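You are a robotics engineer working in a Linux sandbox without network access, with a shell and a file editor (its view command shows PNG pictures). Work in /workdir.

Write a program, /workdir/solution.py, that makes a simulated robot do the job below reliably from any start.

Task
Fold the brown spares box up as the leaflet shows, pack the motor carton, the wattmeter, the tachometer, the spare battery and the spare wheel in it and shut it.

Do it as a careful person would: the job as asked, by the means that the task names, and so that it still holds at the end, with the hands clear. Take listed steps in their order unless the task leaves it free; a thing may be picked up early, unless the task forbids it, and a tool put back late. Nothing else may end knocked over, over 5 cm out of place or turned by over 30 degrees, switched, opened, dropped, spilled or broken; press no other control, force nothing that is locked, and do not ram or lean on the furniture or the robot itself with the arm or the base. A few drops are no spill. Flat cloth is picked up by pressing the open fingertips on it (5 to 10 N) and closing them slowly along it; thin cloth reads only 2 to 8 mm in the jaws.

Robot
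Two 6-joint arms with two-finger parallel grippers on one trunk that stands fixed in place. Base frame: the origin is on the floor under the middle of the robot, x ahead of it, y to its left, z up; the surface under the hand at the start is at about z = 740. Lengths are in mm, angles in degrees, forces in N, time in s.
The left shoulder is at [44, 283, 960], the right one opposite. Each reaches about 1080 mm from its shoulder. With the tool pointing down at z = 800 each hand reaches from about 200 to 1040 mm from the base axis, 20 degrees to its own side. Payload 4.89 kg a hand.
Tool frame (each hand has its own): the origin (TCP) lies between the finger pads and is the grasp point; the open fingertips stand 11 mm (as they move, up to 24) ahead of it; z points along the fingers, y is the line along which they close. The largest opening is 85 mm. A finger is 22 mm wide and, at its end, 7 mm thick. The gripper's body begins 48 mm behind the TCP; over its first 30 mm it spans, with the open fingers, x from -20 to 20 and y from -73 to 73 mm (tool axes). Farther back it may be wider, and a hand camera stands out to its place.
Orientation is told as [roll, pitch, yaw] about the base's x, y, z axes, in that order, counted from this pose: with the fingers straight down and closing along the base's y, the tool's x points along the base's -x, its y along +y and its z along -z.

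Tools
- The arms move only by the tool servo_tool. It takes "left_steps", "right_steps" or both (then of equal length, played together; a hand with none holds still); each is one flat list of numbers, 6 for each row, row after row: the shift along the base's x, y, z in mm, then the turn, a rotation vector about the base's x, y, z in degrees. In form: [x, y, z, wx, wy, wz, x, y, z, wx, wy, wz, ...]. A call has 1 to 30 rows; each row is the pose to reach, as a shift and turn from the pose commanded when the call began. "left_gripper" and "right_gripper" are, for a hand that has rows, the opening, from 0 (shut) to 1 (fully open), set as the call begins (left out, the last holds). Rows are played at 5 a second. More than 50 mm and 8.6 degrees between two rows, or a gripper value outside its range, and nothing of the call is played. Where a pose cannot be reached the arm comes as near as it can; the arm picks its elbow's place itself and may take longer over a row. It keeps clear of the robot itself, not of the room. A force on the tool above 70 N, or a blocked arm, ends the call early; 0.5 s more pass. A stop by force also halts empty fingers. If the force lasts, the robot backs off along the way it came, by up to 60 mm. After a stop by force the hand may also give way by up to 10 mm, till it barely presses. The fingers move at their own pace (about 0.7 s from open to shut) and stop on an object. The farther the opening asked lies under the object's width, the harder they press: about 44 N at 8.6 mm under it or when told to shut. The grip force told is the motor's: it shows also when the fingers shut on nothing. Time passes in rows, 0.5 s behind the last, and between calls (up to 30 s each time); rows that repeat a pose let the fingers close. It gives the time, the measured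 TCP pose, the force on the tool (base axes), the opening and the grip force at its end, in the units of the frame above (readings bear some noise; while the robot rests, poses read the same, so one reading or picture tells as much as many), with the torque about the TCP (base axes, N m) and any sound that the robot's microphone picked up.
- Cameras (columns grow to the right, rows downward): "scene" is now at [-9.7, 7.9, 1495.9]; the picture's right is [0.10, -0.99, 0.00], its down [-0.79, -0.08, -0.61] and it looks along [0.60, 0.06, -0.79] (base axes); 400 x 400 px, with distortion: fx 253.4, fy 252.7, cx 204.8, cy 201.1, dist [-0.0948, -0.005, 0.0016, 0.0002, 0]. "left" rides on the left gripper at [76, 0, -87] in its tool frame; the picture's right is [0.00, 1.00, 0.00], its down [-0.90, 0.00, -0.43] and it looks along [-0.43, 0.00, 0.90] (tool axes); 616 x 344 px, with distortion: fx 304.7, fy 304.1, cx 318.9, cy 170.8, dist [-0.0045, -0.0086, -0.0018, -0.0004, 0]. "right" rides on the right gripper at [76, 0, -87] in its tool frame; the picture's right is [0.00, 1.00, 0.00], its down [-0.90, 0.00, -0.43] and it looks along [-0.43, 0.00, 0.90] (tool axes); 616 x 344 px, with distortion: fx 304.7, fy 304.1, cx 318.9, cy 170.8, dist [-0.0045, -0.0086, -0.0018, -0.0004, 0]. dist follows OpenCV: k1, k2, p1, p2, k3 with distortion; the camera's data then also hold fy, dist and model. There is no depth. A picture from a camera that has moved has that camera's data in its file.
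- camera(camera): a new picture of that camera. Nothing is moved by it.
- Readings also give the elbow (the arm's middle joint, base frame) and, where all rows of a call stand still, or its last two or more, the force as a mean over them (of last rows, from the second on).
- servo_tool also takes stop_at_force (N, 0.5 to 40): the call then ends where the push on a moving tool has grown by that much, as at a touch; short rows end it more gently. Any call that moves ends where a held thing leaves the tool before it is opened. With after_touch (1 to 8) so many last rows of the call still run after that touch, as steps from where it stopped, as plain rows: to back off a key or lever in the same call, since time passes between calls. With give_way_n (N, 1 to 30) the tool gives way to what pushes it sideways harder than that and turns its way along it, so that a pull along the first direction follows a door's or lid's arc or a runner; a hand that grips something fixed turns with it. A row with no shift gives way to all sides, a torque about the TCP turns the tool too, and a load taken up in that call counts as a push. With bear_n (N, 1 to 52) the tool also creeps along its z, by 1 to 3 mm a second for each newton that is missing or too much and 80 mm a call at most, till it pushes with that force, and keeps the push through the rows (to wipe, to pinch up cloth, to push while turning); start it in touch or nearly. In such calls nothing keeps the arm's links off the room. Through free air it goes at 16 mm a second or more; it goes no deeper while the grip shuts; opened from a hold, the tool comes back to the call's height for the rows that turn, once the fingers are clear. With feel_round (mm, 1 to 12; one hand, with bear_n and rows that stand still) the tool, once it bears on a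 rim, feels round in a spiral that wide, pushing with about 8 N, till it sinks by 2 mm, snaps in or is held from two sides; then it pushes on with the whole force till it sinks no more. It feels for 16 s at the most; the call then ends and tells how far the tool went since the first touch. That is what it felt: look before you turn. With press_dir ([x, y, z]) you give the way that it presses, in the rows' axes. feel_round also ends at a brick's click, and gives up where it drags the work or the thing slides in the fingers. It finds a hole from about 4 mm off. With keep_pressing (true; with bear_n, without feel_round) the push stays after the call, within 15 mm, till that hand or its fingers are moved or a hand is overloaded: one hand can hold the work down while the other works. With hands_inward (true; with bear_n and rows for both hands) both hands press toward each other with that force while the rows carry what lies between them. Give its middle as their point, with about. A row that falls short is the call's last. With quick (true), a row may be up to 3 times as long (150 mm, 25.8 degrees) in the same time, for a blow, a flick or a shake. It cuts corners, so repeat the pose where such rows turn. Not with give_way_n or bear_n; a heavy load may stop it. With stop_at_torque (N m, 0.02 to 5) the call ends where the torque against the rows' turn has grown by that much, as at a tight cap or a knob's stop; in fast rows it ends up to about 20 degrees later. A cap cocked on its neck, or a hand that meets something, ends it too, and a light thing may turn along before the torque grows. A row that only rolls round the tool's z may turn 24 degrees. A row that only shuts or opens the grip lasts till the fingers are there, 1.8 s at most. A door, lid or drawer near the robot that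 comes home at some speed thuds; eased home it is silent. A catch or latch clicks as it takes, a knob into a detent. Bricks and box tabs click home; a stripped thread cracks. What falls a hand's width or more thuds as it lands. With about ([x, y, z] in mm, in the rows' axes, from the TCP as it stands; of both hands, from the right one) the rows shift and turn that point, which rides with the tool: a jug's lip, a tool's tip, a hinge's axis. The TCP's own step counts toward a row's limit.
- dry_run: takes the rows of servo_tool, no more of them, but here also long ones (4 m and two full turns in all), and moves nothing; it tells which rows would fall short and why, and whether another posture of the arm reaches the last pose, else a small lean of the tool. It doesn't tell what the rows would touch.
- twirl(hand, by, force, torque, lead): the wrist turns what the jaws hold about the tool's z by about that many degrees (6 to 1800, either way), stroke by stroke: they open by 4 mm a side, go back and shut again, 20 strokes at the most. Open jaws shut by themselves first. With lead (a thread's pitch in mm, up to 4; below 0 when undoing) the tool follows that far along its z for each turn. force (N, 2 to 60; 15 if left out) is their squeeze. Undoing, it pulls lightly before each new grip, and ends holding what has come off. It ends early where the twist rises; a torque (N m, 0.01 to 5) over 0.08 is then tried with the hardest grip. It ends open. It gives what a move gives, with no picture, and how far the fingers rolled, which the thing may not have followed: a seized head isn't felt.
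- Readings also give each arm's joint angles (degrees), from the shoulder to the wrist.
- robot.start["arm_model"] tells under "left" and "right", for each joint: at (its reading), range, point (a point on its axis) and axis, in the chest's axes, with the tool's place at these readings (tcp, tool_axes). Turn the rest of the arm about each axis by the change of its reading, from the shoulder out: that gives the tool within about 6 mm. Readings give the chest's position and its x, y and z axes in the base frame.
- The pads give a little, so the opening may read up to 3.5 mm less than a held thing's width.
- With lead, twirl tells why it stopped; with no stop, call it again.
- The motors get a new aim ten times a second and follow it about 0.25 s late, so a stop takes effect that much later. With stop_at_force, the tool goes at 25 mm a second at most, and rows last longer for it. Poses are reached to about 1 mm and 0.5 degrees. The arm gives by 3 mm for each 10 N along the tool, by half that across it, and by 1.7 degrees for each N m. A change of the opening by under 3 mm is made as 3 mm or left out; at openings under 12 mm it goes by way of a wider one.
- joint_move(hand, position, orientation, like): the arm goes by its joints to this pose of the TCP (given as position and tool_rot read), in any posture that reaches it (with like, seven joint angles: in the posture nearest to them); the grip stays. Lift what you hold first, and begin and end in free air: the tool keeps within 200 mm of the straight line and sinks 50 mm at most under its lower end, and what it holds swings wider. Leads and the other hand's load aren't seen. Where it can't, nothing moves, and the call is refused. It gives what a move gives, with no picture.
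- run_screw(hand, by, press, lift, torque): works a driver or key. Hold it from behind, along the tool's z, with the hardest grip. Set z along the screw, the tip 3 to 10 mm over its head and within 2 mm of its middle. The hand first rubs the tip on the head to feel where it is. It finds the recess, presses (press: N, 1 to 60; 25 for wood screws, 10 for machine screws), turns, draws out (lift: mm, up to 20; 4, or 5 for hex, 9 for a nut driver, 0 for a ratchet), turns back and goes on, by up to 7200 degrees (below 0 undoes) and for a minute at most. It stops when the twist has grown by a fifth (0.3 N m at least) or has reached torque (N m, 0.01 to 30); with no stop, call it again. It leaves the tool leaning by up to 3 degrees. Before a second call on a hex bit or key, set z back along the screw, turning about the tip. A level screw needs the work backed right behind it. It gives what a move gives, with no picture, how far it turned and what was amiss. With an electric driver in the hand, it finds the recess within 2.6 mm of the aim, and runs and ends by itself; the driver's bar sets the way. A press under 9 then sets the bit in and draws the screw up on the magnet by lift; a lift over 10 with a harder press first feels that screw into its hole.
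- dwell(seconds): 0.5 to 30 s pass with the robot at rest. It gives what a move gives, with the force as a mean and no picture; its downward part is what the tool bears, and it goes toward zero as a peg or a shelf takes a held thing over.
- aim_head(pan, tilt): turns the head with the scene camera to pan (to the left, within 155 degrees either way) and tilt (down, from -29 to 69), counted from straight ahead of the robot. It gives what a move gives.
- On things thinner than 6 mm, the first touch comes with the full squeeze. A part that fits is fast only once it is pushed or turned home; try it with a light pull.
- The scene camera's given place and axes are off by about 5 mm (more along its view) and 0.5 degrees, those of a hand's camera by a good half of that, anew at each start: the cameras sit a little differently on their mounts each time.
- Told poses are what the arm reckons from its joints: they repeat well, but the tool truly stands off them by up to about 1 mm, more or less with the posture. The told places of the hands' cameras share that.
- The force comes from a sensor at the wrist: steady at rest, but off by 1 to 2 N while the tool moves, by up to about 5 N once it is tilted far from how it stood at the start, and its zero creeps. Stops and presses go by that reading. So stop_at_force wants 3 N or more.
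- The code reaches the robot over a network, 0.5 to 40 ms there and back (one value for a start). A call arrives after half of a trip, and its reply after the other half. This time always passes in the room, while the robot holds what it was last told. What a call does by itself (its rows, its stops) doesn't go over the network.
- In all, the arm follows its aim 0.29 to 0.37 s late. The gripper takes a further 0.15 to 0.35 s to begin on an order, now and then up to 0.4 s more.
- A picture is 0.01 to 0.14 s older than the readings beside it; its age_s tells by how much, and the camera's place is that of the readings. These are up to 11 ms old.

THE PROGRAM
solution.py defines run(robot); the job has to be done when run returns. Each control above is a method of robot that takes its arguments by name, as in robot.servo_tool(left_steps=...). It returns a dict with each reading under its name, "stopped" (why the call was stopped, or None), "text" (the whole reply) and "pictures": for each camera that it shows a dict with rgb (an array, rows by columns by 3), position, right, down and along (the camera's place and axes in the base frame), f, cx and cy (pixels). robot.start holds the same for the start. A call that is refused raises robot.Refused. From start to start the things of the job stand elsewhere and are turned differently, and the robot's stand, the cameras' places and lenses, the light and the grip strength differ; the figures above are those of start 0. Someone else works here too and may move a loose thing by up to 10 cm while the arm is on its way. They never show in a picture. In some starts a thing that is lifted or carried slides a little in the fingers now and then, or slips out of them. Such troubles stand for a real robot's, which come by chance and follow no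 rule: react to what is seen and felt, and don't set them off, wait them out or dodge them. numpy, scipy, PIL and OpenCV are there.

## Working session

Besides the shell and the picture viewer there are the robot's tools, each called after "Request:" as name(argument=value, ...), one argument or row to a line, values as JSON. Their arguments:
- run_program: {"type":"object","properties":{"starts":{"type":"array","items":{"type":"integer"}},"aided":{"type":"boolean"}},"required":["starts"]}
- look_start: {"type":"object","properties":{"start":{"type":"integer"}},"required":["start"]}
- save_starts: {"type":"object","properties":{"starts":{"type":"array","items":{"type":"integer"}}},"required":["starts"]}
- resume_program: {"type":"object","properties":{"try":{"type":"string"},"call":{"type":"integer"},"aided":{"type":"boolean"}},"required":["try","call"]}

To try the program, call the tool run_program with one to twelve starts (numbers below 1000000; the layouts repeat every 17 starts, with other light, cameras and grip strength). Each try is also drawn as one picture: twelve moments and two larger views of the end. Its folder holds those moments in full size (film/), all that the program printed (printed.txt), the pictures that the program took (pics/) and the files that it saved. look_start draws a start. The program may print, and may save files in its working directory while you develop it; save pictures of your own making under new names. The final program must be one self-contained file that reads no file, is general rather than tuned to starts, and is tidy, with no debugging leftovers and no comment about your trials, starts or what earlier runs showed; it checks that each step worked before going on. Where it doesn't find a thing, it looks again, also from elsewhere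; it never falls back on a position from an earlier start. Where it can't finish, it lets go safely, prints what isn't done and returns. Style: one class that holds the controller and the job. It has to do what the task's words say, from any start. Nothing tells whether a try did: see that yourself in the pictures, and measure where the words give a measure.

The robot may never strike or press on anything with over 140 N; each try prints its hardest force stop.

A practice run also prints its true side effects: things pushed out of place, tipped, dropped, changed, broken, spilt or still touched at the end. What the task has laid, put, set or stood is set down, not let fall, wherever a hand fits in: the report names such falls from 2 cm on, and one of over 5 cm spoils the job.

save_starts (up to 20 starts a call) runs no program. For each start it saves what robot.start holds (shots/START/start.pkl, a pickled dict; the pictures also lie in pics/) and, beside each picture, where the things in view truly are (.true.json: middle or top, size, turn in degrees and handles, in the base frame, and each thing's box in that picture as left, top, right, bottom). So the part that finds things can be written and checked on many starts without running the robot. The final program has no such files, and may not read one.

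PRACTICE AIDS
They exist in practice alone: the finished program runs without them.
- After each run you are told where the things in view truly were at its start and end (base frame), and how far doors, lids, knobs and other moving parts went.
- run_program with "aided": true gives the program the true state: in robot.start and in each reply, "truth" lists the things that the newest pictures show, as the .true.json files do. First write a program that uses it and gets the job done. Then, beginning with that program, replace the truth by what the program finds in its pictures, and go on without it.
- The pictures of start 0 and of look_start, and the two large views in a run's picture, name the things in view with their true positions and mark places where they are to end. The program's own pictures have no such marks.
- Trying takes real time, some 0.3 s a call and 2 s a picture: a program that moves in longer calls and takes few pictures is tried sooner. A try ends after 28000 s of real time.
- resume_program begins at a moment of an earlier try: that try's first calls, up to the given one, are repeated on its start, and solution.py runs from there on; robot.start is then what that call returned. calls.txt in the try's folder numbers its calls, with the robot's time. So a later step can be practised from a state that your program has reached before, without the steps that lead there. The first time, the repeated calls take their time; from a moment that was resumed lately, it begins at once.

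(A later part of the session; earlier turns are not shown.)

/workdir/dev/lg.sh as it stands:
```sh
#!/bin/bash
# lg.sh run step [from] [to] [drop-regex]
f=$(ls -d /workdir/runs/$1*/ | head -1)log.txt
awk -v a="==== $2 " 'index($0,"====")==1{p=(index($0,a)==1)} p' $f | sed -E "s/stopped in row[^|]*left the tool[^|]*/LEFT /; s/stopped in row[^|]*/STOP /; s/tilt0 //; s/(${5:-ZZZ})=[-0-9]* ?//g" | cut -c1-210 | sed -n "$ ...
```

Request:
run_program(
  starts=[14,16,4,0,2,6],
  aided=true,
)

```text
start 14: the program ran to its end; ended at 924 s after 435 calls; force stops 0; side effects: none; picture: runs/047_start14/film.png
truly, at the start (base frame, mm): brown spares box middle [628.0, -81.0, 756.0], turned -180.0 degrees; motor carton middle [716.0, 273.0, 766.0], turned -90.0 degrees; brown spares box inside top [628.0, -83.0, 758.0], turned -180.0 degrees; wattmeter middle [626.0, 272.0, 765.0], turned -90.0 degrees; tachometer middle [536.0, 272.0, 765.0], turned -90.0 degrees; spare battery middle [820.0, 174.0, 757.0], turned 91.0 degrees; spare wheel middle [546.0, 174.0, 763.0], turned -90.0 degrees; brown spares box back wall middle [628.0, -204.0, 756.0], turned to -0.0 degrees (shut 90.0, open 0.0); brown spares box left back ear middle [746.0, -203.0, 756.0], turned to 0.0 degrees (shut 90.0, open 0.0); packing board middle [623.0, -123.0, 747.0], turned -90.0 degrees; brown spares box left side middle [746.0, -80.0, 756.0], turned to 0.0 degrees (shut 90.0, open 0.0); brown spares box lid middle [629.0, -322.0, 756.0], turned to 0.0 degrees (shut 90.0, open 0.0); brown spares box right back ear middle [510.0, -204.0, 756.0], turned to 0.0 degrees (shut 90.0, open 0.0); brown spares box left lid wing middle [737.0, -325.0, 756.0], turned to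 0.0 degrees (shut 90.0, open 0.0); brown spares box right side middle [510.0, -82.0, 756.0], turned to 0.0 degrees (shut 90.0, open 0.0); spares box leaflet middle [937.0, -146.0, 873.0], turned -93.0 degrees
truly, at the end (base frame, mm): brown spares box middle [642.0, -138.0, 756.0], turned 172.0 degrees; motor carton middle [599.0, -97.0, 769.0], turned 172.0 degrees; brown spares box inside top [642.0, -139.0, 758.0], turned 172.0 degrees; wattmeter middle [691.0, -195.0, 768.0], turned -97.0 degrees; tachometer middle [578.0, -179.0, 768.0], turned -99.0 degrees; spare battery middle [647.0, -135.0, 775.0], turned -88.0 degrees; spare wheel middle [570.0, 136.0, 763.0], turned -85.0 degrees; brown spares box lid flap middle [601.0, -420.0, 913.0], turned to 68.6 degrees (shut 90.0, open 0.0); brown spares box wall top middle [656.0, -45.0, 810.0], turned to 84.1 degrees (shut 90.0, open 0.0); brown spares box front wall middle [656.0, -42.0, 783.0], turned to 89.5 degrees (shut 90.0, open 0.0); brown spares box left lid wing middle [697.0, -354.0, 858.0], turned to 94.5 degrees (shut 90.0, open 0.0); brown spares box lid middle [611.0, -351.0, 839.0], turned to 1.9 degrees (shut 90.0, open 0.0); brown spares box right lid wing middle [527.0, -329.0, 858.0], turned to 93.3 degrees (shut 90.0, open 0.0); brown spares box right side middle [551.0, -124.0, 783.0], turned to 88.9 degrees (shut 90.0, open 0.0); packing board middle [624.0, -123.0, 747.0], turned -90.0 degrees; brown spares box left side middle [733.0, -151.0, 783.0], turned to 88.9 degrees (shut 90.0, open 0.0)
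truly, parts that move: brown spares box back wall turns from 90 (shut) to 0 (open) degrees: -0 at the start, -0 to 90.5 on the way, 33.4 at the end; brown spares box left back ear turns from 90 (shut) to 0 (open) degrees: 0 at the start, -25.5 to 145.4 on the way, 84 at the end; brown spares box left side turns from 90 (shut) to 0 (open) degrees: 0 at the start, 0 to 145.5 on the way, 88.9 at the end; brown spares box lid turns from 90 (shut) to 0 (open) degrees: 0 at the start, -0.4 to 13.3 on the way, 1.9 at the end; brown spares box right back ear turns from 90 (shut) to 0 (open) degrees: 0 at the start, -27.9 to 147.3 on the way, 84 at the end; brown spares box left lid wing turns from 90 (shut) to 0 (open) degrees: 0 at the start, 0 to 161.6 on the way, 94.5 at the end; brown spares box right side turns from 90 (shut) to 0 (open) degrees: 0 at the start, 0 to 146.8 on the way, 88.9 at the end; brown spares box right lid wing turns from 90 (shut) to 0 (open) degrees: 0 at the start, 0 to 159.6 on the way, 93.3 at the end
Trying to pack the spare wheel: the spare wheel found no room.
Trying to pack the spare wheel: the spare wheel found no room.
Trying to pack the spare wheel: the spare wheel found no room.
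Trying to pack the spare wheel: the spare wheel slipped from the fingers.
Not done: pack the spare wheel, check the packing, shut the lid.
t=924

start 16: the program ran to its end; ended at 104 s after 45 calls; force stops 0; side effects: none; picture: runs/047_start16/film.png
truly, at the start (base frame, mm): brown spares box middle [470.0, -579.0, 756.0], turned 135.0 degrees; motor carton middle [783.0, -392.0, 766.0], turned -135.0 degrees; brown spares box inside top [468.0, -580.0, 758.0], turned 135.0 degrees; wattmeter middle [719.0, -329.0, 765.0], turned -135.0 degrees; tachometer middle [655.0, -265.0, 765.0], turned -135.0 degrees; spare battery middle [721.0, -535.0, 766.0], turned 131.0 degrees; spare wheel middle [593.0, -342.0, 763.0], turned -135.0 degrees; brown spares box back wall middle [383.0, -666.0, 756.0], turned to -0.0 degrees (shut 90.0, open 0.0); brown spares box right side middle [386.0, -495.0, 756.0], turned to 0.0 degrees (shut 90.0, open 0.0); brown spares box right back ear middle [300.0, -582.0, 756.0], turned to 0.0 degrees (shut 90.0, open 0.0); packing board middle [437.0, -605.0, 747.0], turned -135.0 degrees; brown spares box left side middle [553.0, -662.0, 756.0], turned to 0.0 degrees (shut 90.0, open 0.0); brown spares box left back ear middle [467.0, -749.0, 756.0], turned to 0.0 degrees (shut 90.0, open 0.0); brown spares box lid middle [299.0, -750.0, 756.0], turned to 0.0 degrees (shut 90.0, open 0.0); brown spares box front wall middle [557.0, -492.0, 756.0], turned to -0.0 degrees (shut 90.0, open 0.0); brown spares box right front ear middle [473.0, -409.0, 756.0], turned to -0.0 degrees (shut 90.0, open 0.0)
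truly, at the end (base frame, mm): brown spares box middle [472.0, -581.0, 756.0], turned 136.0 degrees; motor carton middle [783.0, -392.0, 766.0], turned -135.0 degrees; wattmeter middle [719.0, -329.0, 765.0], turned -135.0 degrees; tachometer middle [656.0, -265.0, 765.0], turned -135.0 degrees; spare battery middle [721.0, -535.0, 766.0], turned 131.0 degrees; spare wheel middle [593.0, -342.0, 763.0], turned -135.0 degrees; brown spares box left front ear middle [642.0, -575.0, 757.0], turned to 0.3 degrees (shut 90.0, open 0.0); brown spares box wall top middle [578.0, -471.0, 757.0], turned to -0.0 degrees (shut 90.0, open 0.0); brown spares box inner wall middle [599.0, -450.0, 757.0], turned to -0.0 degrees (shut 90.0, open 0.0); brown spares box front wall middle [558.0, -493.0, 757.0], turned to 0.1 degrees (shut 90.0, open 0.0); brown spares box left side middle [557.0, -663.0, 757.0], turned to 0.0 degrees (shut 90.0, open 0.0); brown spares box right front ear middle [485.0, -424.0, 782.0], turned to -12.1 degrees (shut 90.0, open 0.0); brown spares box right side middle [405.0, -516.0, 783.0], turned to 85.2 degrees (shut 90.0, open 0.0); packing board middle [437.0, -605.0, 747.0], turned -135.0 degrees; spares box leaflet middle [654.0, -836.0, 873.0], turned -142.0 degrees; brown spares box left lid wing middle [379.0, -832.0, 757.0], turned to -0.0 degrees (shut 90.0, open 0.0)
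truly, parts that move: brown spares box back wall turns from 90 (shut) to 0 (open) degrees: -0 at the start, -0 to -0 on the way, 0 at the end; brown spares box right side turns from 90 (shut) to 0 (open) degrees: 0 at the start, 0 to 146.9 on the way, 85.2 at the end; brown spares box right back ear turns from 90 (shut) to 0 (open) degrees: 0 at the start, -27.9 to 0 on the way, -12.1 at the end; brown spares box left side turns from 90 (shut) to 0 (open) degrees: 0 at the start, 0 to 0 on the way, 0 at the end; brown spares box left back ear turns from 90 (shut) to 0 (open) degrees: 0 at the start, 0 to 0 on the way, 0 at the end; brown spares box lid turns from 90 (shut) to 0 (open) degrees: 0 at the start, 0 to 0 on the way, -0 at the end; brown spares box front wall turns from 90 (shut) to 0 (open) degrees: -0 at the start, -0 to 0.3 on the way, 0.1 at the end; brown spares box right front ear turns from 90 (shut) to 0 (open) degrees: -0 at the start, -27.9 to -0 on the way, -12.1 at the end
Trying to make way for the walls: the right hand fell short of its goal.
Trying to make way for the walls: the right hand fell short of its goal.
Trying to make way for the walls: the right hand fell short of its goal.
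Trying to make way for the walls: the right hand fell short of its goal.
Not done: make way for the walls, learn the left camera, fold the far side, fold the near front ear, fold the far front ear, fold the near back ear, fold the far back ear, fold and lock the front wall, make way for the lid, fold the back wall, lay the lid back, fold the near wing, fold the far wing, fold the flap, stand the lid up, pack the motor carton, pack the wattmeter, pack the tachometer, spread the meters, pack the spare battery, pack the spare wheel, check the packing, shut the lid.
t=104

start 4: the program ran to its end; ended at 906 s after 436 calls; force stops 0; side effects: none; picture: runs/047_start4/film.png
truly, at the start (base frame, mm): brown spares box middle [696.0, -43.0, 756.0], turned -180.0 degrees; motor carton middle [783.0, 311.0, 766.0], turned -90.0 degrees; brown spares box inside top [696.0, -45.0, 758.0], turned -180.0 degrees; wattmeter middle [693.0, 310.0, 765.0], turned -90.0 degrees; tachometer middle [603.0, 309.0, 765.0], turned -90.0 degrees; spare battery middle [871.0, 191.0, 761.0], turned 80.0 degrees; spare wheel middle [614.0, 211.0, 763.0], turned -90.0 degrees; brown spares box right back ear middle [579.0, -167.0, 756.0], turned to 0.0 degrees (shut 90.0, open 0.0); brown spares box right side middle [577.0, -44.0, 756.0], turned to 0.0 degrees (shut 90.0, open 0.0); brown spares box right lid wing middle [590.0, -289.0, 756.0], turned to 0.0 degrees (shut 90.0, open 0.0); brown spares box back wall middle [697.0, -167.0, 756.0], turned to -0.0 degrees (shut 90.0, open 0.0); packing board middle [691.0, -85.0, 747.0], turned -90.0 degrees; brown spares box lid middle [698.0, -285.0, 756.0], turned to 0.0 degrees (shut 90.0, open 0.0);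 brown spares box right front ear middle [577.0, 78.0, 756.0], turned to -0.0 degrees (shut 90.0, open 0.0); brown spares box front wall middle [695.0, 80.0, 756.0], turned to -0.0 degrees (shut 90.0, open 0.0); brown spares box left back ear middle [815.0, -165.0, 756.0], turned to 0.0 degrees (shut 90.0, open 0.0)
truly, at the end (base frame, mm): brown spares box middle [572.0, -100.0, 756.0], turned -179.0 degrees; motor carton middle [529.0, -63.0, 769.0], turned 179.0 degrees; brown spares box inside top [572.0, -102.0, 758.0], turned -179.0 degrees; wattmeter middle [630.0, -148.0, 768.0], turned -89.0 degrees; tachometer middle [515.0, -152.0, 768.0], turned -91.0 degrees; spare battery middle [894.0, 189.0, 751.0], turned 85.0 degrees; spare wheel middle [615.0, 211.0, 763.0], turned -90.0 degrees; brown spares box lid flap middle [575.0, -384.0, 913.0], turned to 70.4 degrees (shut 90.0, open 0.0); brown spares box left lid wing middle [659.0, -306.0, 857.0], turned to 95.0 degrees (shut 90.0, open 0.0); brown spares box lid middle [574.0, -316.0, 838.0], turned to 3.3 degrees (shut 90.0, open 0.0); brown spares box right lid wing middle [488.0, -307.0, 857.0], turned to 92.4 degrees (shut 90.0, open 0.0); brown spares box back wall middle [573.0, -219.0, 771.0], turned to 32.4 degrees (shut 90.0, open 0.0); spares box leaflet middle [996.0, -85.0, 873.0], turned -90.0 degrees; brown spares box left back ear middle [636.0, -195.0, 783.0], turned to 84.7 degrees (shut 90.0, open 0.0); brown spares box right back ear middle [510.0, -196.0, 784.0], turned to 84.4 degrees (shut 90.0, open 0.0); brown spares box left front ear middle [634.0, -6.0, 783.0], turned to 89.6 degrees (shut 90.0, open 0.0)
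truly, parts that move: brown spares box right back ear turns from 90 (shut) to 0 (open) degrees: 0 at the start, -28.2 to 149.3 on the way, 84.4 at the end; brown spares box right side turns from 90 (shut) to 0 (open) degrees: 0 at the start, 0 to 147 on the way, 89 at the end; brown spares box right lid wing turns from 90 (shut) to 0 (open) degrees: 0 at the start, 0 to 158.4 on the way, 92.4 at the end; brown spares box back wall turns from 90 (shut) to 0 (open) degrees: -0 at the start, -0.1 to 90.5 on the way, 32.4 at the end; brown spares box lid turns from 90 (shut) to 0 (open) degrees: 0 at the start, -0.2 to 14 on the way, 3.3 at the end; brown spares box right front ear turns from 90 (shut) to 0 (open) degrees: -0 at the start, -28.2 to 149.9 on the way, 89.6 at the end; brown spares box front wall turns from 90 (shut) to 0 (open) degrees: -0 at the start, -0 to 93.6 on the way, 89.5 at the end; brown spares box left back ear turns from 90 (shut) to 0 (open) degrees: 0 at the start, -26.5 to 146.5 on the way, 84.7 at the end
Trying to pack the spare battery: the spare battery found no room.
Trying to pack the spare battery: the spare battery was not gripped squarely.
Trying to pack the spare battery: the spare battery found no room.
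Trying to pack the spare battery: the spare battery found no room.
Not done: pack the spare battery, pack the spare wheel, check the packing, shut the lid.
t=906

start 0: the program ran to its end; ended at 827 s after 366 calls; force stops 0; side effects: none; picture: runs/047_start0/film.png
truly, at the start (base frame, mm): brown spares box middle [604.0, -151.0, 756.0], turned -174.0 degrees; motor carton middle [732.0, 239.0, 766.0], turned -90.0 degrees; brown spares box inside top [605.0, -153.0, 758.0], turned -174.0 degrees; wattmeter middle [642.0, 240.0, 765.0], turned -90.0 degrees; tachometer middle [552.0, 240.0, 765.0], turned -90.0 degrees; spare battery middle [807.0, 161.0, 766.0], turned -4.0 degrees; spare wheel middle [561.0, 142.0, 763.0], turned -90.0 degrees; brown spares box back wall middle [618.0, -274.0, 756.0], turned to -0.0 degrees (shut 90.0, open 0.0); packing board middle [634.0, -155.0, 747.0], turned -90.0 degrees; brown spares box right side middle [487.0, -164.0, 756.0], turned to 0.0 degrees (shut 90.0, open 0.0); brown spares box right back ear middle [500.0, -286.0, 756.0], turned to 0.0 degrees (shut 90.0, open 0.0); brown spares box left side middle [722.0, -138.0, 756.0], turned to 0.0 degrees (shut 90.0, open 0.0); brown spares box left back ear middle [735.0, -260.0, 756.0], turned to 0.0 degrees (shut 90.0, open 0.0); brown spares box lid middle [631.0, -391.0, 756.0], turned to 0.0 degrees (shut 90.0, open 0.0); brown spares box front wall middle [591.0, -29.0, 756.0], turned to -0.0 degrees (shut 90.0, open 0.0); brown spares box right lid wing middle [524.0, -407.0, 756.0], turned to 0.0 degrees (shut 90.0, open 0.0)
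truly, at the end (base frame, mm): brown spares box middle [621.0, -156.0, 756.0], turned -174.0 degrees; motor carton middle [572.0, -128.0, 769.0], turned 7.0 degrees; brown spares box inside top [621.0, -158.0, 758.0], turned -174.0 degrees; wattmeter middle [683.0, -197.0, 768.0], turned 97.0 degrees; tachometer middle [569.0, -210.0, 768.0], turned 95.0 degrees; spare battery middle [626.0, -202.0, 769.0], turned -84.0 degrees; spare wheel middle [646.0, -109.0, 766.0], turned -121.0 degrees; brown spares box wall top middle [611.0, -63.0, 810.0], turned to 85.1 degrees (shut 90.0, open 0.0); brown spares box front wall middle [610.0, -60.0, 783.0], turned to 89.5 degrees (shut 90.0, open 0.0); brown spares box lid middle [621.0, -163.0, 806.0], turned to 94.1 degrees (shut 90.0, open 0.0); brown spares box inner wall middle [611.0, -67.0, 784.0], turned to 94.1 degrees (shut 90.0, open 0.0); brown spares box lid flap middle [612.0, -71.0, 781.0], turned to 85.7 degrees (shut 90.0, open 0.0); brown spares box left lid wing middle [706.0, -151.0, 785.0], turned to 94.4 degrees (shut 90.0, open 0.0); brown spares box right lid wing middle [536.0, -170.0, 785.0], turned to 93.4 degrees (shut 90.0, open 0.0); brown spares box left side middle [712.0, -146.0, 783.0], turned to 89.6 degrees (shut 90.0, open 0.0); brown spares box right side middle [530.0, -166.0, 783.0], turned to 89.6 degrees (shut 90.0, open 0.0)
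truly, parts that move: brown spares box back wall turns from 90 (shut) to 0 (open) degrees: -0 at the start, -0 to 90.5 on the way, 35.9 at the end; brown spares box right side turns from 90 (shut) to 0 (open) degrees: 0 at the start, 0 to 147 on the way, 89.6 at the end; brown spares box right back ear turns from 90 (shut) to 0 (open) degrees: 0 at the start, -28.3 to 147.9 on the way, 84.5 at the end; brown spares box left side turns from 90 (shut) to 0 (open) degrees: 0 at the start, 0 to 146.3 on the way, 89.6 at the end; brown spares box left back ear turns from 90 (shut) to 0 (open) degrees: 0 at the start, -27.9 to 148.3 on the way, 84.5 at the end; brown spares box lid turns from 90 (shut) to 0 (open) degrees: 0 at the start, -0.4 to 94.1 on the way, 94.1 at the end; brown spares box front wall turns from 90 (shut) to 0 (open) degrees: -0 at the start, -0 to 93.1 on the way, 89.5 at the end; brown spares box right lid wing turns from 90 (shut) to 0 (open) degrees: 0 at the start, 0 to 160 on the way, 93.4 at the end
The box is folded, packed and shut.
t=827

start 2: the program ran to its end; ended at 463 s after 209 calls; force stops 0; side effects: none; picture: runs/047_start2/film.png
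truly, at the start (base frame, mm): brown spares box middle [735.0, -49.0, 756.0], turned -179.0 degrees; motor carton middle [818.0, 306.0, 766.0], turned -89.0 degrees; brown spares box inside top [735.0, -50.0, 758.0], turned -179.0 degrees; wattmeter middle [728.0, 304.0, 765.0], turned -89.0 degrees; tachometer middle [638.0, 303.0, 765.0], turned -89.0 degrees; spare battery middle [890.0, 234.0, 766.0], turned -61.0 degrees; spare wheel middle [650.0, 205.0, 763.0], turned -89.0 degrees; brown spares box right side middle [617.0, -51.0, 756.0], turned to 0.0 degrees (shut 90.0, open 0.0); brown spares box right back ear middle [619.0, -174.0, 756.0], turned to 0.0 degrees (shut 90.0, open 0.0); brown spares box right front ear middle [615.0, 71.0, 756.0], turned to -0.0 degrees (shut 90.0, open 0.0); packing board middle [731.0, -91.0, 747.0], turned -89.0 degrees; brown spares box back wall middle [737.0, -172.0, 756.0], turned to -0.0 degrees (shut 90.0, open 0.0); brown spares box right lid wing middle [632.0, -296.0, 756.0], turned to 0.0 degrees (shut 90.0, open 0.0); brown spares box front wall middle [733.0, 74.0, 756.0], turned to -0.0 degrees (shut 90.0, open 0.0); brown spares box lid middle [740.0, -290.0, 756.0], turned to 0.0 degrees (shut 90.0, open 0.0); brown spares box wall top middle [732.0, 104.0, 756.0], turned to -0.0 degrees (shut 90.0, open 0.0)
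truly, at the end (base frame, mm): brown spares box middle [676.0, -105.0, 756.0], turned -178.0 degrees; brown spares box inside top [676.0, -107.0, 758.0], turned -178.0 degrees; spare battery middle [891.0, 233.0, 766.0], turned -61.0 degrees; spare wheel middle [650.0, 205.0, 763.0], turned -89.0 degrees; brown spares box lid flap middle [685.0, -419.0, 897.0], turned to 1.4 degrees (shut 90.0, open 0.0); brown spares box right side middle [585.0, -108.0, 783.0], turned to 89.6 degrees (shut 90.0, open 0.0); brown spares box wall top middle [674.0, -12.0, 810.0], turned to 87.9 degrees (shut 90.0, open 0.0); brown spares box right back ear middle [617.0, -203.0, 783.0], turned to 84.7 degrees (shut 90.0, open 0.0); brown spares box left side middle [768.0, -103.0, 783.0], turned to 89.1 degrees (shut 90.0, open 0.0); brown spares box inner wall middle [674.0, -16.0, 784.0], turned to 91.3 degrees (shut 90.0, open 0.0); brown spares box left back ear middle [742.0, -200.0, 783.0], turned to 83.8 degrees (shut 90.0, open 0.0); brown spares box front wall middle [674.0, -9.0, 783.0], turned to 89.5 degrees (shut 90.0, open 0.0); packing board middle [731.0, -91.0, 747.0], turned -89.0 degrees; brown spares box back wall middle [680.0, -225.0, 770.0], turned to 30.9 degrees (shut 90.0, open 0.0); brown spares box lid middle [682.0, -324.0, 834.0], turned to 2.4 degrees (shut 90.0, open 0.0); brown spares box right lid wing middle [575.0, -330.0, 836.0], turned to 0.0 degrees (shut 90.0, open 0.0)
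truly, parts that move: brown spares box right side turns from 90 (shut) to 0 (open) degrees: 0 at the start, 0 to 146.6 on the way, 89.6 at the end; brown spares box right back ear turns from 90 (shut) to 0 (open) degrees: 0 at the start, -27.9 to 148.2 on the way, 84.7 at the end; brown spares box right front ear turns from 90 (shut) to 0 (open) degrees: -0 at the start, -27.9 to 149.6 on the way, 89.6 at the end; brown spares box back wall turns from 90 (shut) to 0 (open) degrees: -0 at the start, -0.2 to 90.5 on the way, 30.9 at the end; brown spares box right lid wing turns from 90 (shut) to 0 (open) degrees: 0 at the start, 0 to 0 on the way, 0 at the end; brown spares box front wall turns from 90 (shut) to 0 (open) degrees: -0 at the start, -0 to 93.2 on the way, 89.5 at the end; brown spares box lid turns from 90 (shut) to 0 (open) degrees: 0 at the start, -0.1 to 2.4 on the way, 2.4 at the end; brown spares box wall top turns from 90 (shut) to 0 (open) degrees: -0 at the start, -0 to 88.1 on the way, 87.9 at the end
Trying to lay the lid back: the right hand was stopped in row 4 (right hand): the arm was blocked; the commanded pose is now the measured one.
Trying to lay the lid back: the right hand was stopped in row 2 (right hand): the arm was blocked (forearm on something outside); the commanded pose is now the measured one.
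Trying to lay the lid back: the right hand was stopped in row 2 (right hand): the arm was blocked (forearm on something outside); the commanded pose is now the measured one.
Trying to lay the lid back: the right hand was stopped in row 2 (right hand): the arm was blocked (forearm on something outside); the commanded pose is now the measured one.
Not done: lay the lid back, fold the near wing, fold the far wing, fold the flap, stand the lid up, pack the motor carton, pack the wattmeter, pack the tachometer, spread the meters, pack the spare battery, pack the spare wheel, check the packing, shut the lid.
t=463

start 6: the program ran to its end; ended at 933 s after 409 calls; force stops 0; side effects: none; picture: runs/047_start6/film.png
truly, at the start (base frame, mm): brown spares box middle [735.0, 26.0, 756.0], turned 180.0 degrees; motor carton middle [826.0, 379.0, 766.0], turned -90.0 degrees; brown spares box inside top [735.0, 25.0, 758.0], turned 180.0 degrees; wattmeter middle [736.0, 380.0, 765.0], turned -90.0 degrees; tachometer middle [646.0, 380.0, 765.0], turned -90.0 degrees; spare battery middle [824.0, 288.0, 766.0], turned -104.0 degrees; spare wheel middle [656.0, 282.0, 763.0], turned -90.0 degrees; brown spares box right back ear middle [616.0, -96.0, 756.0], turned to 0.0 degrees (shut 90.0, open 0.0); brown spares box right side middle [617.0, 27.0, 756.0], turned to 0.0 degrees (shut 90.0, open 0.0); brown spares box back wall middle [734.0, -97.0, 756.0], turned to -0.0 degrees (shut 90.0, open 0.0); packing board middle [730.0, -15.0, 747.0], turned -90.0 degrees; brown spares box right lid wing middle [626.0, -218.0, 756.0], turned to 0.0 degrees (shut 90.0, open 0.0); brown spares box right front ear middle [617.0, 149.0, 756.0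], turned to -0.0 degrees (shut 90.0, open 0.0); brown spares box lid middle [734.0, -215.0, 756.0], turned to 0.0 degrees (shut 90.0, open 0.0); brown spares box front wall middle [735.0, 150.0, 756.0], turned to -0.0 degrees (shut 90.0, open 0.0); brown spares box wall top middle [735.0, 180.0, 756.0], turned to -0.0 degrees (shut 90.0, open 0.0)
truly, at the end (base frame, mm): brown spares box middle [706.0, -3.0, 756.0], turned 180.0 degrees; motor carton middle [657.0, 28.0, 769.0], turned 0.0 degrees; brown spares box inside top [706.0, -4.0, 758.0], turned 180.0 degrees; wattmeter middle [763.0, -52.0, 768.0], turned -89.0 degrees; tachometer middle [649.0, -52.0, 768.0], turned -92.0 degrees; spare battery middle [707.0, -47.0, 769.0], turned -90.0 degrees; spare wheel middle [737.0, 42.0, 766.0], turned -120.0 degrees; brown spares box wall top middle [706.0, 91.0, 810.0], turned to 84.5 degrees (shut 90.0, open 0.0); brown spares box lid middle [706.0, -9.0, 807.0], turned to 92.6 degrees (shut 90.0, open 0.0); brown spares box front wall middle [706.0, 94.0, 783.0], turned to 89.5 degrees (shut 90.0, open 0.0); brown spares box inner wall middle [706.0, 87.0, 784.0], turned to 94.7 degrees (shut 90.0, open 0.0); brown spares box lid flap middle [706.0, 83.0, 783.0], turned to 87.4 degrees (shut 90.0, open 0.0); brown spares box left lid wing middle [792.0, -6.0, 787.0], turned to 94.3 degrees (shut 90.0, open 0.0); brown spares box right lid wing middle [620.0, -5.0, 786.0], turned to 92.9 degrees (shut 90.0, open 0.0); brown spares box left side middle [798.0, -3.0, 783.0], turned to 89.4 degrees (shut 90.0, open 0.0); brown spares box right side middle [614.0, -2.0, 783.0], turned to 89.4 degrees (shut 90.0, open 0.0)
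truly, parts that move: brown spares box right back ear turns from 90 (shut) to 0 (open) degrees: 0 at the start, -28.5 to 148.3 on the way, 84.6 at the end; brown spares box right side turns from 90 (shut) to 0 (open) degrees: 0 at the start, 0 to 147.1 on the way, 89.4 at the end; brown spares box back wall turns from 90 (shut) to 0 (open) degrees: -0 at the start, -0 to 90.5 on the way, 36 at the end; brown spares box right lid wing turns from 90 (shut) to 0 (open) degrees: 0 at the start, 0 to 158.9 on the way, 92.9 at the end; brown spares box right front ear turns from 90 (shut) to 0 (open) degrees: -0 at the start, -28.6 to 147.9 on the way, 89.6 at the end; brown spares box lid turns from 90 (shut) to 0 (open) degrees: 0 at the start, -0.3 to 92.6 on the way, 92.6 at the end; brown spares box front wall turns from 90 (shut) to 0 (open) degrees: -0 at the start, -0 to 93.1 on the way, 89.5 at the end; brown spares box wall top turns from 90 (shut) to 0 (open) degrees: -0 at the start, -0 to 85.4 on the way, 84.5 at the end
Trying to fold the near wing: the edge slipped off the finger.
Trying to fold the near wing: the near wing does not stand.
The box is folded, packed and shut.
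t=933
```

```bash
cd /workdir; grep -h LAMP runs/047_*/log.txt; D='BW|FW|IW|L|LBE|LF|LFE|LLW|LS|RBE|RFE|RLW|RS|WT'; dev/lg.sh 047_start14 22 1 60 "\b($D)"; dev/lg.sh 047_start14 23 1 34 "\b($D)"
```

```text
    LAMP [130.6 552.8 247.4]
    LAMP [143.7 518.9 247.4]
    LAMP [128.  513.9 246.5]
    LAMP [147.1 532.9 246.5]
    LAMP [132.4 529.5 246.6]
    LAMP [134.5 511.2 247.3]
==== 22 pack the spare battery (call 316)
    GRASP [187.1 247.8  90.4] [-90.6   7.9 -10. ] room 9
317 722.5 hover_over     L tip[187.5 247.7  89.2] F[ 0.7 -0.1 -1. ] o85.1 | err[ 0.   1.1 -0.2] 
318 PIC left
    SPARES batt[177.9 255.2]e[ 0.4 -2.3 -0.3]
    GRASP [178.7 257.8  -6.1] [-90.8  15.9  -5.1] room 7
319 725.1 pick_spare     L tip[178.7 258.   80.7] F[ 1.1  0.4 -0.7] o54.0 | err[ 0.   1.1 -0.2] 
320 726.6 pick_spare     L tip[179.1 258.   21.5] F[0.4 0.6 0.2] o54.0 | err[ 0.   1.1 -0.2] 
321 728.6 pick_spare     L tip[179.3 257.8   2. ] F[0.4 0.8 1.4] o54.0 STOP | err[ 0.   1.1 -0.2] 
322 729.7 pick_spare     L tip[178.8 258.    4.8] F[ 0.8  0.6 -1.1] o54.0 | err[ 0.   1.1 -0.2] 
323 732.2 pick_spare     L tip[178.8 257.9   4.9] F[ 0.9  0.6 -0.4] o22.1 | err[ 0.   1.1 -0.2] 
325 740.1 carry          L tip[ -0.4 -43.5  79.7] F[ 0.7 -0.6 -1.9] o22.1 | err[ 4.  52.1  8.8] 
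326 PIC left
327 741.1 pack_spare     L tip[  0.2 -48.7  80.3] F[ 0.4 -0.5 -1.6] o22.1 | err[ 4.  52.1  8.8] 
328 743.5 lower          L tip[  0.5 -48.6  37.1] F[ 1.2 -1.  -1.3] o22.1 | err[ 4.  52.1  8.8] 
329 745.6 lower          L tip[  0.5 -48.9  22.2] F[ 1.  -0.9  0.7] o22.1 STOP | err[ 4.  52.1  8.8] 
330 747.5 let_go         L tip[  0.4 -48.9  22.2] F[ 1.  -0.6  0.2] o29.1 | err[ 4.  52.1  8.8] 
331 748.9 let_go         L tip[  0.5 -48.9  84.7] F[ 0.7 -0.3 -1. ] o29.1 | err[ 4.  52.1  8.8] 
333 756.9 picture_from   L tip[ -0.7  70.1 170.3] F[ 0.5 -0.4 -0.7] o85.1 | err[ 4.  52.1  8.8] 
334 PIC left
    FIT [650.1 -80.4  -5.1] (18, 66) NBE=84 FBE=81 NW=97 F=70 | err[ 8.1 57.6  2.9] 
    FIT [ 642.  -136.7   -8.3] (129, 0) NBE=84 FBE=82 NW=98 F=70 | err[-0.   1.3 -0.3] 
    SPARES cart[-49.   33.1]e[-0.8 -0.9 -0.3] watt[ 58.  -50.8]e[ 1.  -0.3 -1.1] tach[-57.7 -52.7]e[-0.7 -1.5  0.4] batt[5.1 0.8]e[ 0.1 -2.7 -0.3]
==== 23 pack the spare wheel (call 334)
    GRASP [-137.7  294.6   85. ] [-60.   0.  -0.] room 59
335 760.3 hover_over     L tip[-137.3  294.5   85. ] F[ 1.2  0.1 -0.6] o85.1 | err[-0.   1.3 -0.3] 
336 PIC left
    SPARES whee[-138.6  294.9]e[ -0.7   1.1 -19.3]
    GRASP [-138.6  294.9    4. ] [-60.   0.  -0.] room 69
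337 762.7 pick_spare     L tip[-138.7  295.4   79.8] F[ 0.8 -0.3 -0.7] o72.5 | err[-0.   1.3 -0.3] 
338 764.2 pick_spare     L tip[-138.7  295.    27.4] F[ 1.   0.  -0.1] o72.5 | err[-0.   1.3 -0.3] 
339 765.9 pick_spare     L tip[-138.8  294.9    4.1] F[ 1.1 -0.1  0. ] o72.5 | err[-0.   1.3 -0.3] 
340 768.4 pick_spare     L tip[-139.   294.9    4.1] F[ 0.9  0.2 -0.5] o51.2 | err[-0.   1.3 -0.3] 
341 771.5 carry          L tip[29.9 45.  79.9] F[ 0.6  0.2 -0.7] o51.2 | err[-0.   1.3 -0.3] 
342 PIC left
343 772.5 pack_spare     L tip[30.  45.1 79.9] F[ 0.6  0.3 -0.8] o51.2 | err[-0.   1.3 -0.3] 
344 775.3 lower          L tip[30.2 45.1 40.1] F[ 1.9 -0.3  1. ] o51.2 STOP | err[-0.   1.3 -0.3] 
345 776.5 lower          L tip[30.3 45.2 39.9] F[ 1.7 -0.2  1.1] o51.2 STOP | err[-0.   1.3 -0.3] 
346 777.7 lower          L tip[30.6 45.2 39.7] F[ 1.5 -0.2  1. ] o51.2 STOP | err[-0.   1.3 -0.3] 
347 779.0 pack_spare     L tip[30.  45.1 79.3] F[ 1.3  0.1 -0.8] o51.2 | err[-0.   1.3 -0.3] 
348 779.9 pack_spare     L tip[23.8 35.9 80.4] F[ 1.   0.1 -0.7] o51.2 | err[-0.   1.3 -0.3] 
349 782.6 lower          L tip[24.3 35.8 41. ] F[0.3 0.  1.5] o51.2 STOP | err[-0.   1.3 -0.3] 
350 783.9 lower          L tip[24.4 35.7 41. ] F[ 0.6 -0.   1.2] o51.2 STOP | err[-0.   1.3 -0.3] 
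351 785.0 lower          L tip[24.5 35.7 41. ] F[ 0.7 -0.1  1.2] o51.2 STOP | err[-0.   1.3 -0.3] 
352 786.2 pack_spare     L tip[23.9 35.6 80.4] F[ 1.1  0.4 -1.2] o51.2 | err[-0.   1.3 -0.3] 
353 787.1 pack_spare     L tip[14.8 23.  79.4] F[ 1.2  0.1 -0.1] o51.2 | err[-0.   1.3 -0.3] 
354 789.6 lower          L tip[14.9 22.7 41.3] F[0.6 0.2 1.3] o51.2 STOP | err[-0.   1.3 -0.3] 
355 790.8 lower          L tip[15.  22.6 41.3] F[1.2 0.1 1.1] o51.2 STOP | err[-0.   1.3 -0.3] 
356 792.0 lower          L tip[15.  22.6 41.3] F[1.  0.1 1.1] o51.2 STOP | err[-0.   1.3 -0.3] 
357 793.1 pack_spare     L tip[14.5 22.9 79.9] F[ 0.9  0.6 -1. ] o51.2 | err[-0.   1.3 -0.3] 
!!!! RuntimeError('the spare wheel found no room')
358 794.2 lift_clear     L tip[ 14.8  22.9 109.9] F[ 1.2  0.3 -1.1] o51.2 | err[-0.   1.3 -0.3] 
359 795.6 lift_clear     R tip[  53.8 -330.   109.9] F[-1.8  1.7  0.3] o59.9 | err[-0.   1.3 -0.3] 
360 798.5 put_back       L tip[-138.2  294.8   73.9] F[ 0.8 -0.2 -0.1] o51.2 | err[-0.   1.3 -0.3] 
361 801.5 lower          L tip[-138.3  294.3   17.7] F[ 0.6  0.4 -0.4] o51.2 | err[-0.   1.3 -0.3] 
362 803.6 lower          L tip[-138.6  294.6    4.3] F[1.2 0.6 0.8] o50.7 STOP | err[-0.   1.3 -0.3] 
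363 805.5 let_go         L tip[-138.6  294.6    4.3] F[ 1.1  0.3 -0.3] o57.7 | err[-0.   1.3 -0.3] 
```

```bash
cd /workdir; D='BW|FW|IW|L|LBE|LF|LFE|LLW|LS|RBE|RFE|RLW|RS|WT'; dev/lg.sh 047_start4 22 1 75 "\b($D)" | grep -v "lower  \|lift_clear\|let_go" | cut -c1-150; dev/lg.sh 047_start16 3 1 20 "\b($D)"; dev/lg.sh 047_start2 12 1 50 "\b($D)" | tail -8;  dev/lg.sh 047_start2 13 1 12 "\b($D)"
```

```text
==== 22 pack the spare battery (call 327)
    GRASP [196.4 261.8  88.8] [-89.7   0.1 -10. ] room 22
328 730.6 hover_over     L tip[196.6 262.1  88.6] F[0.1 0.8 1.3] o84.8 | err[-0.1  1.9  0.2] 
329 PIC left
    SPARES batt[203.1 258.1]e[ 0.  -3.3  1.3]
    GRASP [204.7 258.   -7.2] [-94.9  -0.8 -10. ] room 3
330 732.9 pick_spare     L tip[204.3 257.8  80. ] F[-0.1  0.7  1.1] o54.1 | err[-0.1  1.9  0.2] 
331 734.4 pick_spare     L tip[204.2 258.   20.5] F[-0.5  0.5  1.7] o54.1 | err[-0.1  1.9  0.2] 
332 736.3 pick_spare     L tip[204.3 258.    1.9] F[-0.6  0.9  2.6] o54.1 STOP | err[-0.1  1.9  0.2] 
333 737.3 pick_spare     L tip[204.3 258.1   4.5] F[0.1 1.1 1.4] o54.1 | err[-0.1  1.9  0.2] 
334 739.7 pick_spare     L tip[205.1 258.    7.4] F[-1.9  0.8  6.2] o28.4 | err[-0.1  1.9  0.2] 
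335 743.2 carry          L tip[  0.9 -43.2  80.3] F[3.2 0.8 0.6] o24.8 | err[89.9 27.9  0.2] 
336 PIC left
337 744.0 pack_spare     L tip[  0.8 -43.3  80.3] F[2.7 0.5 0.8] o24.8 | err[89.9 27.9  0.2] 
341 749.3 pack_spare     L tip[ -0.4 -43.3  79.5] F[ 0.2  0.8 -1.4] o24.5 | err[101.9  27.9   0.2] 
342 750.2 pack_spare     L tip[ -0.3 -34.1  79.7] F[ 0.6  0.8 -1.1] o24.5 | err[101.9  27.9   0.2] 
346 755.7 pack_spare     L tip[  0.6 -34.5  79.7] F[ 0.1  0.3 -1.7] o24.5 | err[101.9  27.9   0.2] 
347 756.5 pack_spare     L tip[ -0.7 -21.5  80.3] F[ 0.   0.2 -1.2] o24.5 | err[101.9  27.9   0.2] 
351 762.0 pack_spare     L tip[ -0.9 -21.4  79.6] F[ 0.3 -0.  -1.2] o24.5 | err[102.9  27.9  -0.8] 
!!!! RuntimeError('the spare battery found no room')
354 767.3 put_back       L tip[204.3 258.   74.3] F[-0.1  0.5  0.3] o24.5 | err[102.9  27.9  -0.8] 
360 779.4 picture_from   L tip[ 13.6 286.3 219.9] F[-0.2  0.1  0. ] o85.2 | err[102.9  27.9  -0.8] 
361 PIC left
    SPARES batt[199.3 264.6]e[-4.8  3.2  2. ] whee[-59.9 285.1]e[ -1.    1.8 -90. ]
    GRASP [201.7 264.5  90.7] [-93.2  -0.8 -15. ] room 23
362 782.1 hover_over     L tip[201.8 265.1  90.8] F[-0.2  0.8  1.9] o85.2 | err[102.9  27.9  -0.8] 
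363 PIC left
    SPARES batt[203.2 257.9]e[-0.8 -3.4 -0.7]
    GRASP [204.8 257.8  -7.2] [-95.9  -1.   -9.9] room 2
364 784.5 pick_spare     L tip[205.3 257.6  80.2] F[-0.1  0.7  1. ] o54.4 | err[102.9  27.9  -0.8] 
365 785.9 pick_spare     L tip[203.9 258.   20.6] F[0.4 0.9 1.3] o54.4 | err[102.9  27.9  -0.8] 
366 787.8 pick_spare     L tip[204.4 258.1   1.8] F[-0.2  0.7  2.5] o54.4 STOP | err[102.9  27.9  -0.8] 
367 788.8 pick_spare     L tip[204.3 258.    4.6] F[-0.3  1.6  1.3] o54.4 | err[102.9  27.9  -0.8] 
368 791.3 pick_spare     L tip[204.8 257.9   7. ] F[0.1 0.6 6. ] o0.0 | err[102.9  27.9  -0.8] 
369 793.7 pick_spare     L tip[204.6 258.    6.9] F[-0.2  0.6  1.6] o44.4 | err[102.9  27.9  -0.8] 
!!!! RuntimeError('the spare battery was not gripped squarely')
    GRASP [204.8 257.8  88.8] [-95.9  -1.   -9.9] room 13
371 797.5 hover_over     L tip[204.4 257.   89. ] F[-0.6  0.7  1.9] o84.8 | err[102.9  27.9  -0.8] 
372 PIC left
    SPARES batt[219.9 261.1]e[-0.1  1.8 -0.5]
    GRASP [220.1 262.4  -9.5] [-94.7   8.   -0.7] room -6
373 800.0 pick_spare     L tip[220.7 262.5  80.1] F[0.7 0.7 1.3] o54.1 | err[102.9  27.9  -0.8] 
374 801.6 pick_spare     L tip[219.5 262.5  18.4] F[0.8 0.2 0.5] o54.1 | err[102.9  27.9  -0.8] 
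375 803.5 pick_spare     L tip[220.  262.5  -8.4] F[2.2 0.2 2.1] o54.1 | err[102.9  27.9  -0.8] 
376 805.9 pick_spare     L tip[219.8 262.2  -7.6] F[0.4 1.1 4.2] o34.0 | err[102.9  27.9  -0.8] 
378 813.4 carry          L tip[ -0.2 -42.9  79.9] F[ 0.4  0.9 -1.3] o34.0 | err[102.9  27.9  -0.8] 
379 PIC left
380 814.2 pack_spare     L tip[ -0.1 -42.9  79.8] F[ 0.5  0.8 -1.3] o34.0 | err[102.9  27.9  -0.8] 
384 819.3 pack_spare     L tip[  0.3 -43.3  79.4] F[ 0.4  0.4 -1.5] o34.0 | err[102.9  27.9  -0.8] 
385 820.2 pack_spare     L tip[  0.4 -34.3  81.1] F[-0.1 -0.1 -1. ] o34.0 | err[102.9  27.9  -0.8] 
389 825.3 pack_spare     L tip[  0.4 -34.5  79.7] F[ 0.2  0.3 -1.8] o34.0 | err[102.9  27.9  -0.8] 
390 826.2 pack_spare     L tip[ -0.7 -21.6  80.6] F[ 0.2  0.5 -0.8] o34.0 | err[102.9  27.9  -0.8] 
==== 3 make way for the walls (call 41)
    PLACE [ 482.8 -394.8  -18. ] by [-121.1  140.5] on board [-115.7  181.7] 27 ['spare battery', 'spare wheel']
    GRASP [145.4 206.   85. ] [-5.4  0.  -0. ] room 64
 42  94.8 make_room      L tip[-274.8  119.2  170.5] F[ 0.4  0.2 -0.1] o0.0 | err[-0.4  1.1 -0.2] 
 43  97.9 hover_over     R tip[122.2 164.7 105.9] F[-0.1  0.1 -0.2] o85.1 right hand out of reach, approached as far as the arm can: row 12 (row 12: the arm would meet the other arm; s | err[-0.4  1.1 -0.2] 
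!!!! RuntimeError('the right hand fell short of its goal')
    PLACE [ 482.8 -394.8  -18. ] by [-121.1  140.5] on board [-115.7  181.7] 27 ['spare battery', 'spare wheel']
    GRASP [145.4 206.   85. ] [-5.4  0.  -0. ] room 64
 44  99.9 hover_over     R tip[122.2 164.5 105.9] F[-0.1  0.1 -0.3] o85.1 right hand out of reach, approached as far as the arm can: row 2 (row 2: the arm would meet the other arm; sho | err[-0.4  1.1 -0.2] 
!!!! RuntimeError('the right hand fell short of its goal')
    PLACE [ 482.8 -394.8  -18. ] by [-121.1  140.5] on board [-115.7  181.7] 27 ['spare battery', 'spare wheel']
    GRASP [145.4 206.   85. ] [-5.4  0.  -0. ] room 64
 45 102.0 hover_over     R tip[122.2 164.5 105.9] F[-0.1  0.4 -0.2] o85.1 right hand out of reach, approached as far as the arm can: row 2 (row 2: the arm would meet the other arm; sho | err[-0.4  1.1 -0.2] 
!!!! RuntimeError('the right hand fell short of its goal')
    PLACE [ 482.8 -394.8  -18. ] by [-121.1  140.5] on board [-115.7  181.7] 27 ['spare battery', 'spare wheel']
    GRASP [145.4 206.   85. ] [-5.4  0.  -0. ] room 64
 46 104.0 hover_over     R tip[122.2 164.5 105.9] F[-0.1  0.1 -0.3] o85.1 right hand out of reach, approached as far as the arm can: row 2 (row 2: the arm would meet the other arm; sho | err[-0.4  1.1 -0.2] 
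!!!! RuntimeError('the right hand fell short of its goal')
198 437.8 lift_edge      R tip[   1.1 -390.9   -4.6] F[ 1.5 -7.7  0.4] o60.4 | err[-1.9  0.3  0.4] 
199 442.7 lift_edge      R tip[  -0.4 -389.5   21.5] F[  0.9 -11.2   0.6] o60.0 | err[-1.9  0.3  0.4] 
200 445.4 raise_lid      R tip[  -0.2 -354.6   26.5] F[ 1.6 -6.8 -1.8] o60.4 | err[-1.9 -0.7  0.4] 
201 450.7 raise_lid      R tip[ -0.7 -44.4 241.2] F[ 1.1 -3.1 -0.8] o60.4 | err[-1.9 -0.7 -0.6] 
202 PIC right
203 454.6 raise_lid      R tip[  -0.2 -338.1   66.1] F[ 1.1 -4.8 -1.3] o60.4 | err[-1.9 -0.7 -0.6] 
204 456.1 raise_lid      R tip[  -0.3 -427.1   70.5] F[ 1.5 -4.6 -1.6] o60.4 | err[-1.9 -0.7 -0.6] 
205 457.6 unpin          L tip[ -7.2 -23.   87.6] F[-1.   0.  -1.2] o0.0 | err[-1.9 -0.7 -0.6] 
==== 13 lay the lid back (call 205)
    PIN left [  0.  -25.    5.4] [  0. -20.  -0.] strain -144
206 459.0 lay_lid_back   R tip[  -0.8 -426.9  136.7] F[ 1.4 -5.5 -1.4] o0.0 the right forearm leant on something, up to 26 N STOP | err[-1.9 -0.7 -0.6] 
!!!! RuntimeError('the right hand was STOP 
207 460.1 lift_clear     L tip[ -7.5 -22.8 110.3] F[-1.   0.3 -0.8] o0.0 the right forearm leant on something, up to 6 N | err[-1.9 -0.7 -0.6] 
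    PIN left [  0.  -25.    5.4] [  0. -20.  -0.] strain -144
208 461.1 lay_lid_back   R tip[  -3.7 -422.7  140.9] F[ 1.8 -5.4 -1.7] o0.0 the right forearm leant on something, up to 61 N STOP | err[-1.9 -0.7 -0.6] 
!!!! RuntimeError('the right hand was STOP 
    PIN left [  0.  -25.    5.4] [  0. -20.  -0.] strain -144
209 462.1 lay_lid_back   R tip[  -5.8 -419.4  143.6] F[ 1.4 -6.2 -1.6] o0.0 the right forearm leant on something, up to 62 N STOP | err[-1.9 -0.7 -0.6] 
!!!! RuntimeError('the right hand was STOP 
    PIN left [  0.  -25.    5.4] [  0. -20.  -0.] strain -144
```

```bash
cd /workdir; ls runs/047_start4/pics | grep png | tail -22 | tr '\n' ' '; ls runs/047_start2/film; grep -n "^20[0-9]\|^19[5-9]" runs/047_start2/calls.txt | cut -c1-200 | head -20
```

```text
302_right.png 306_right.png 316_right.png 321_left.png 324_left.png 331_left.png 338_left.png 340_left.png 346_left.png 354_left.png 356_left.png 362_left.png 370_left.png 377_left.png 384_left.png 410_left.png 412_left.png 421_left.png 429_left.png 455_left.png 457_left.png 465_left.png 00_0s.png
01_30s.png
02_49s.png
03_75s.png
04_101s.png
05_126s.png
06_164s.png
07_198s.png
08_254s.png
09_317s.png
10_374s.png
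11_463s.png
195:195 432.8 s servo_tool
196:196 434.9 s servo_tool
197:197 437.8 s servo_tool
198:198 442.7 s servo_tool
199:199 445.4 s servo_tool
200:200 450.7 s servo_tool
201:201 450.7 s camera
202:202 454.6 s servo_tool
203:203 456.1 s servo_tool
204:204 457.6 s servo_tool
205:205 459.0 s servo_tool
206:206 460.1 s servo_tool
207:207 461.1 s servo_tool
208:208 462.1 s servo_tool
209:209 463.1 s servo_tool
```

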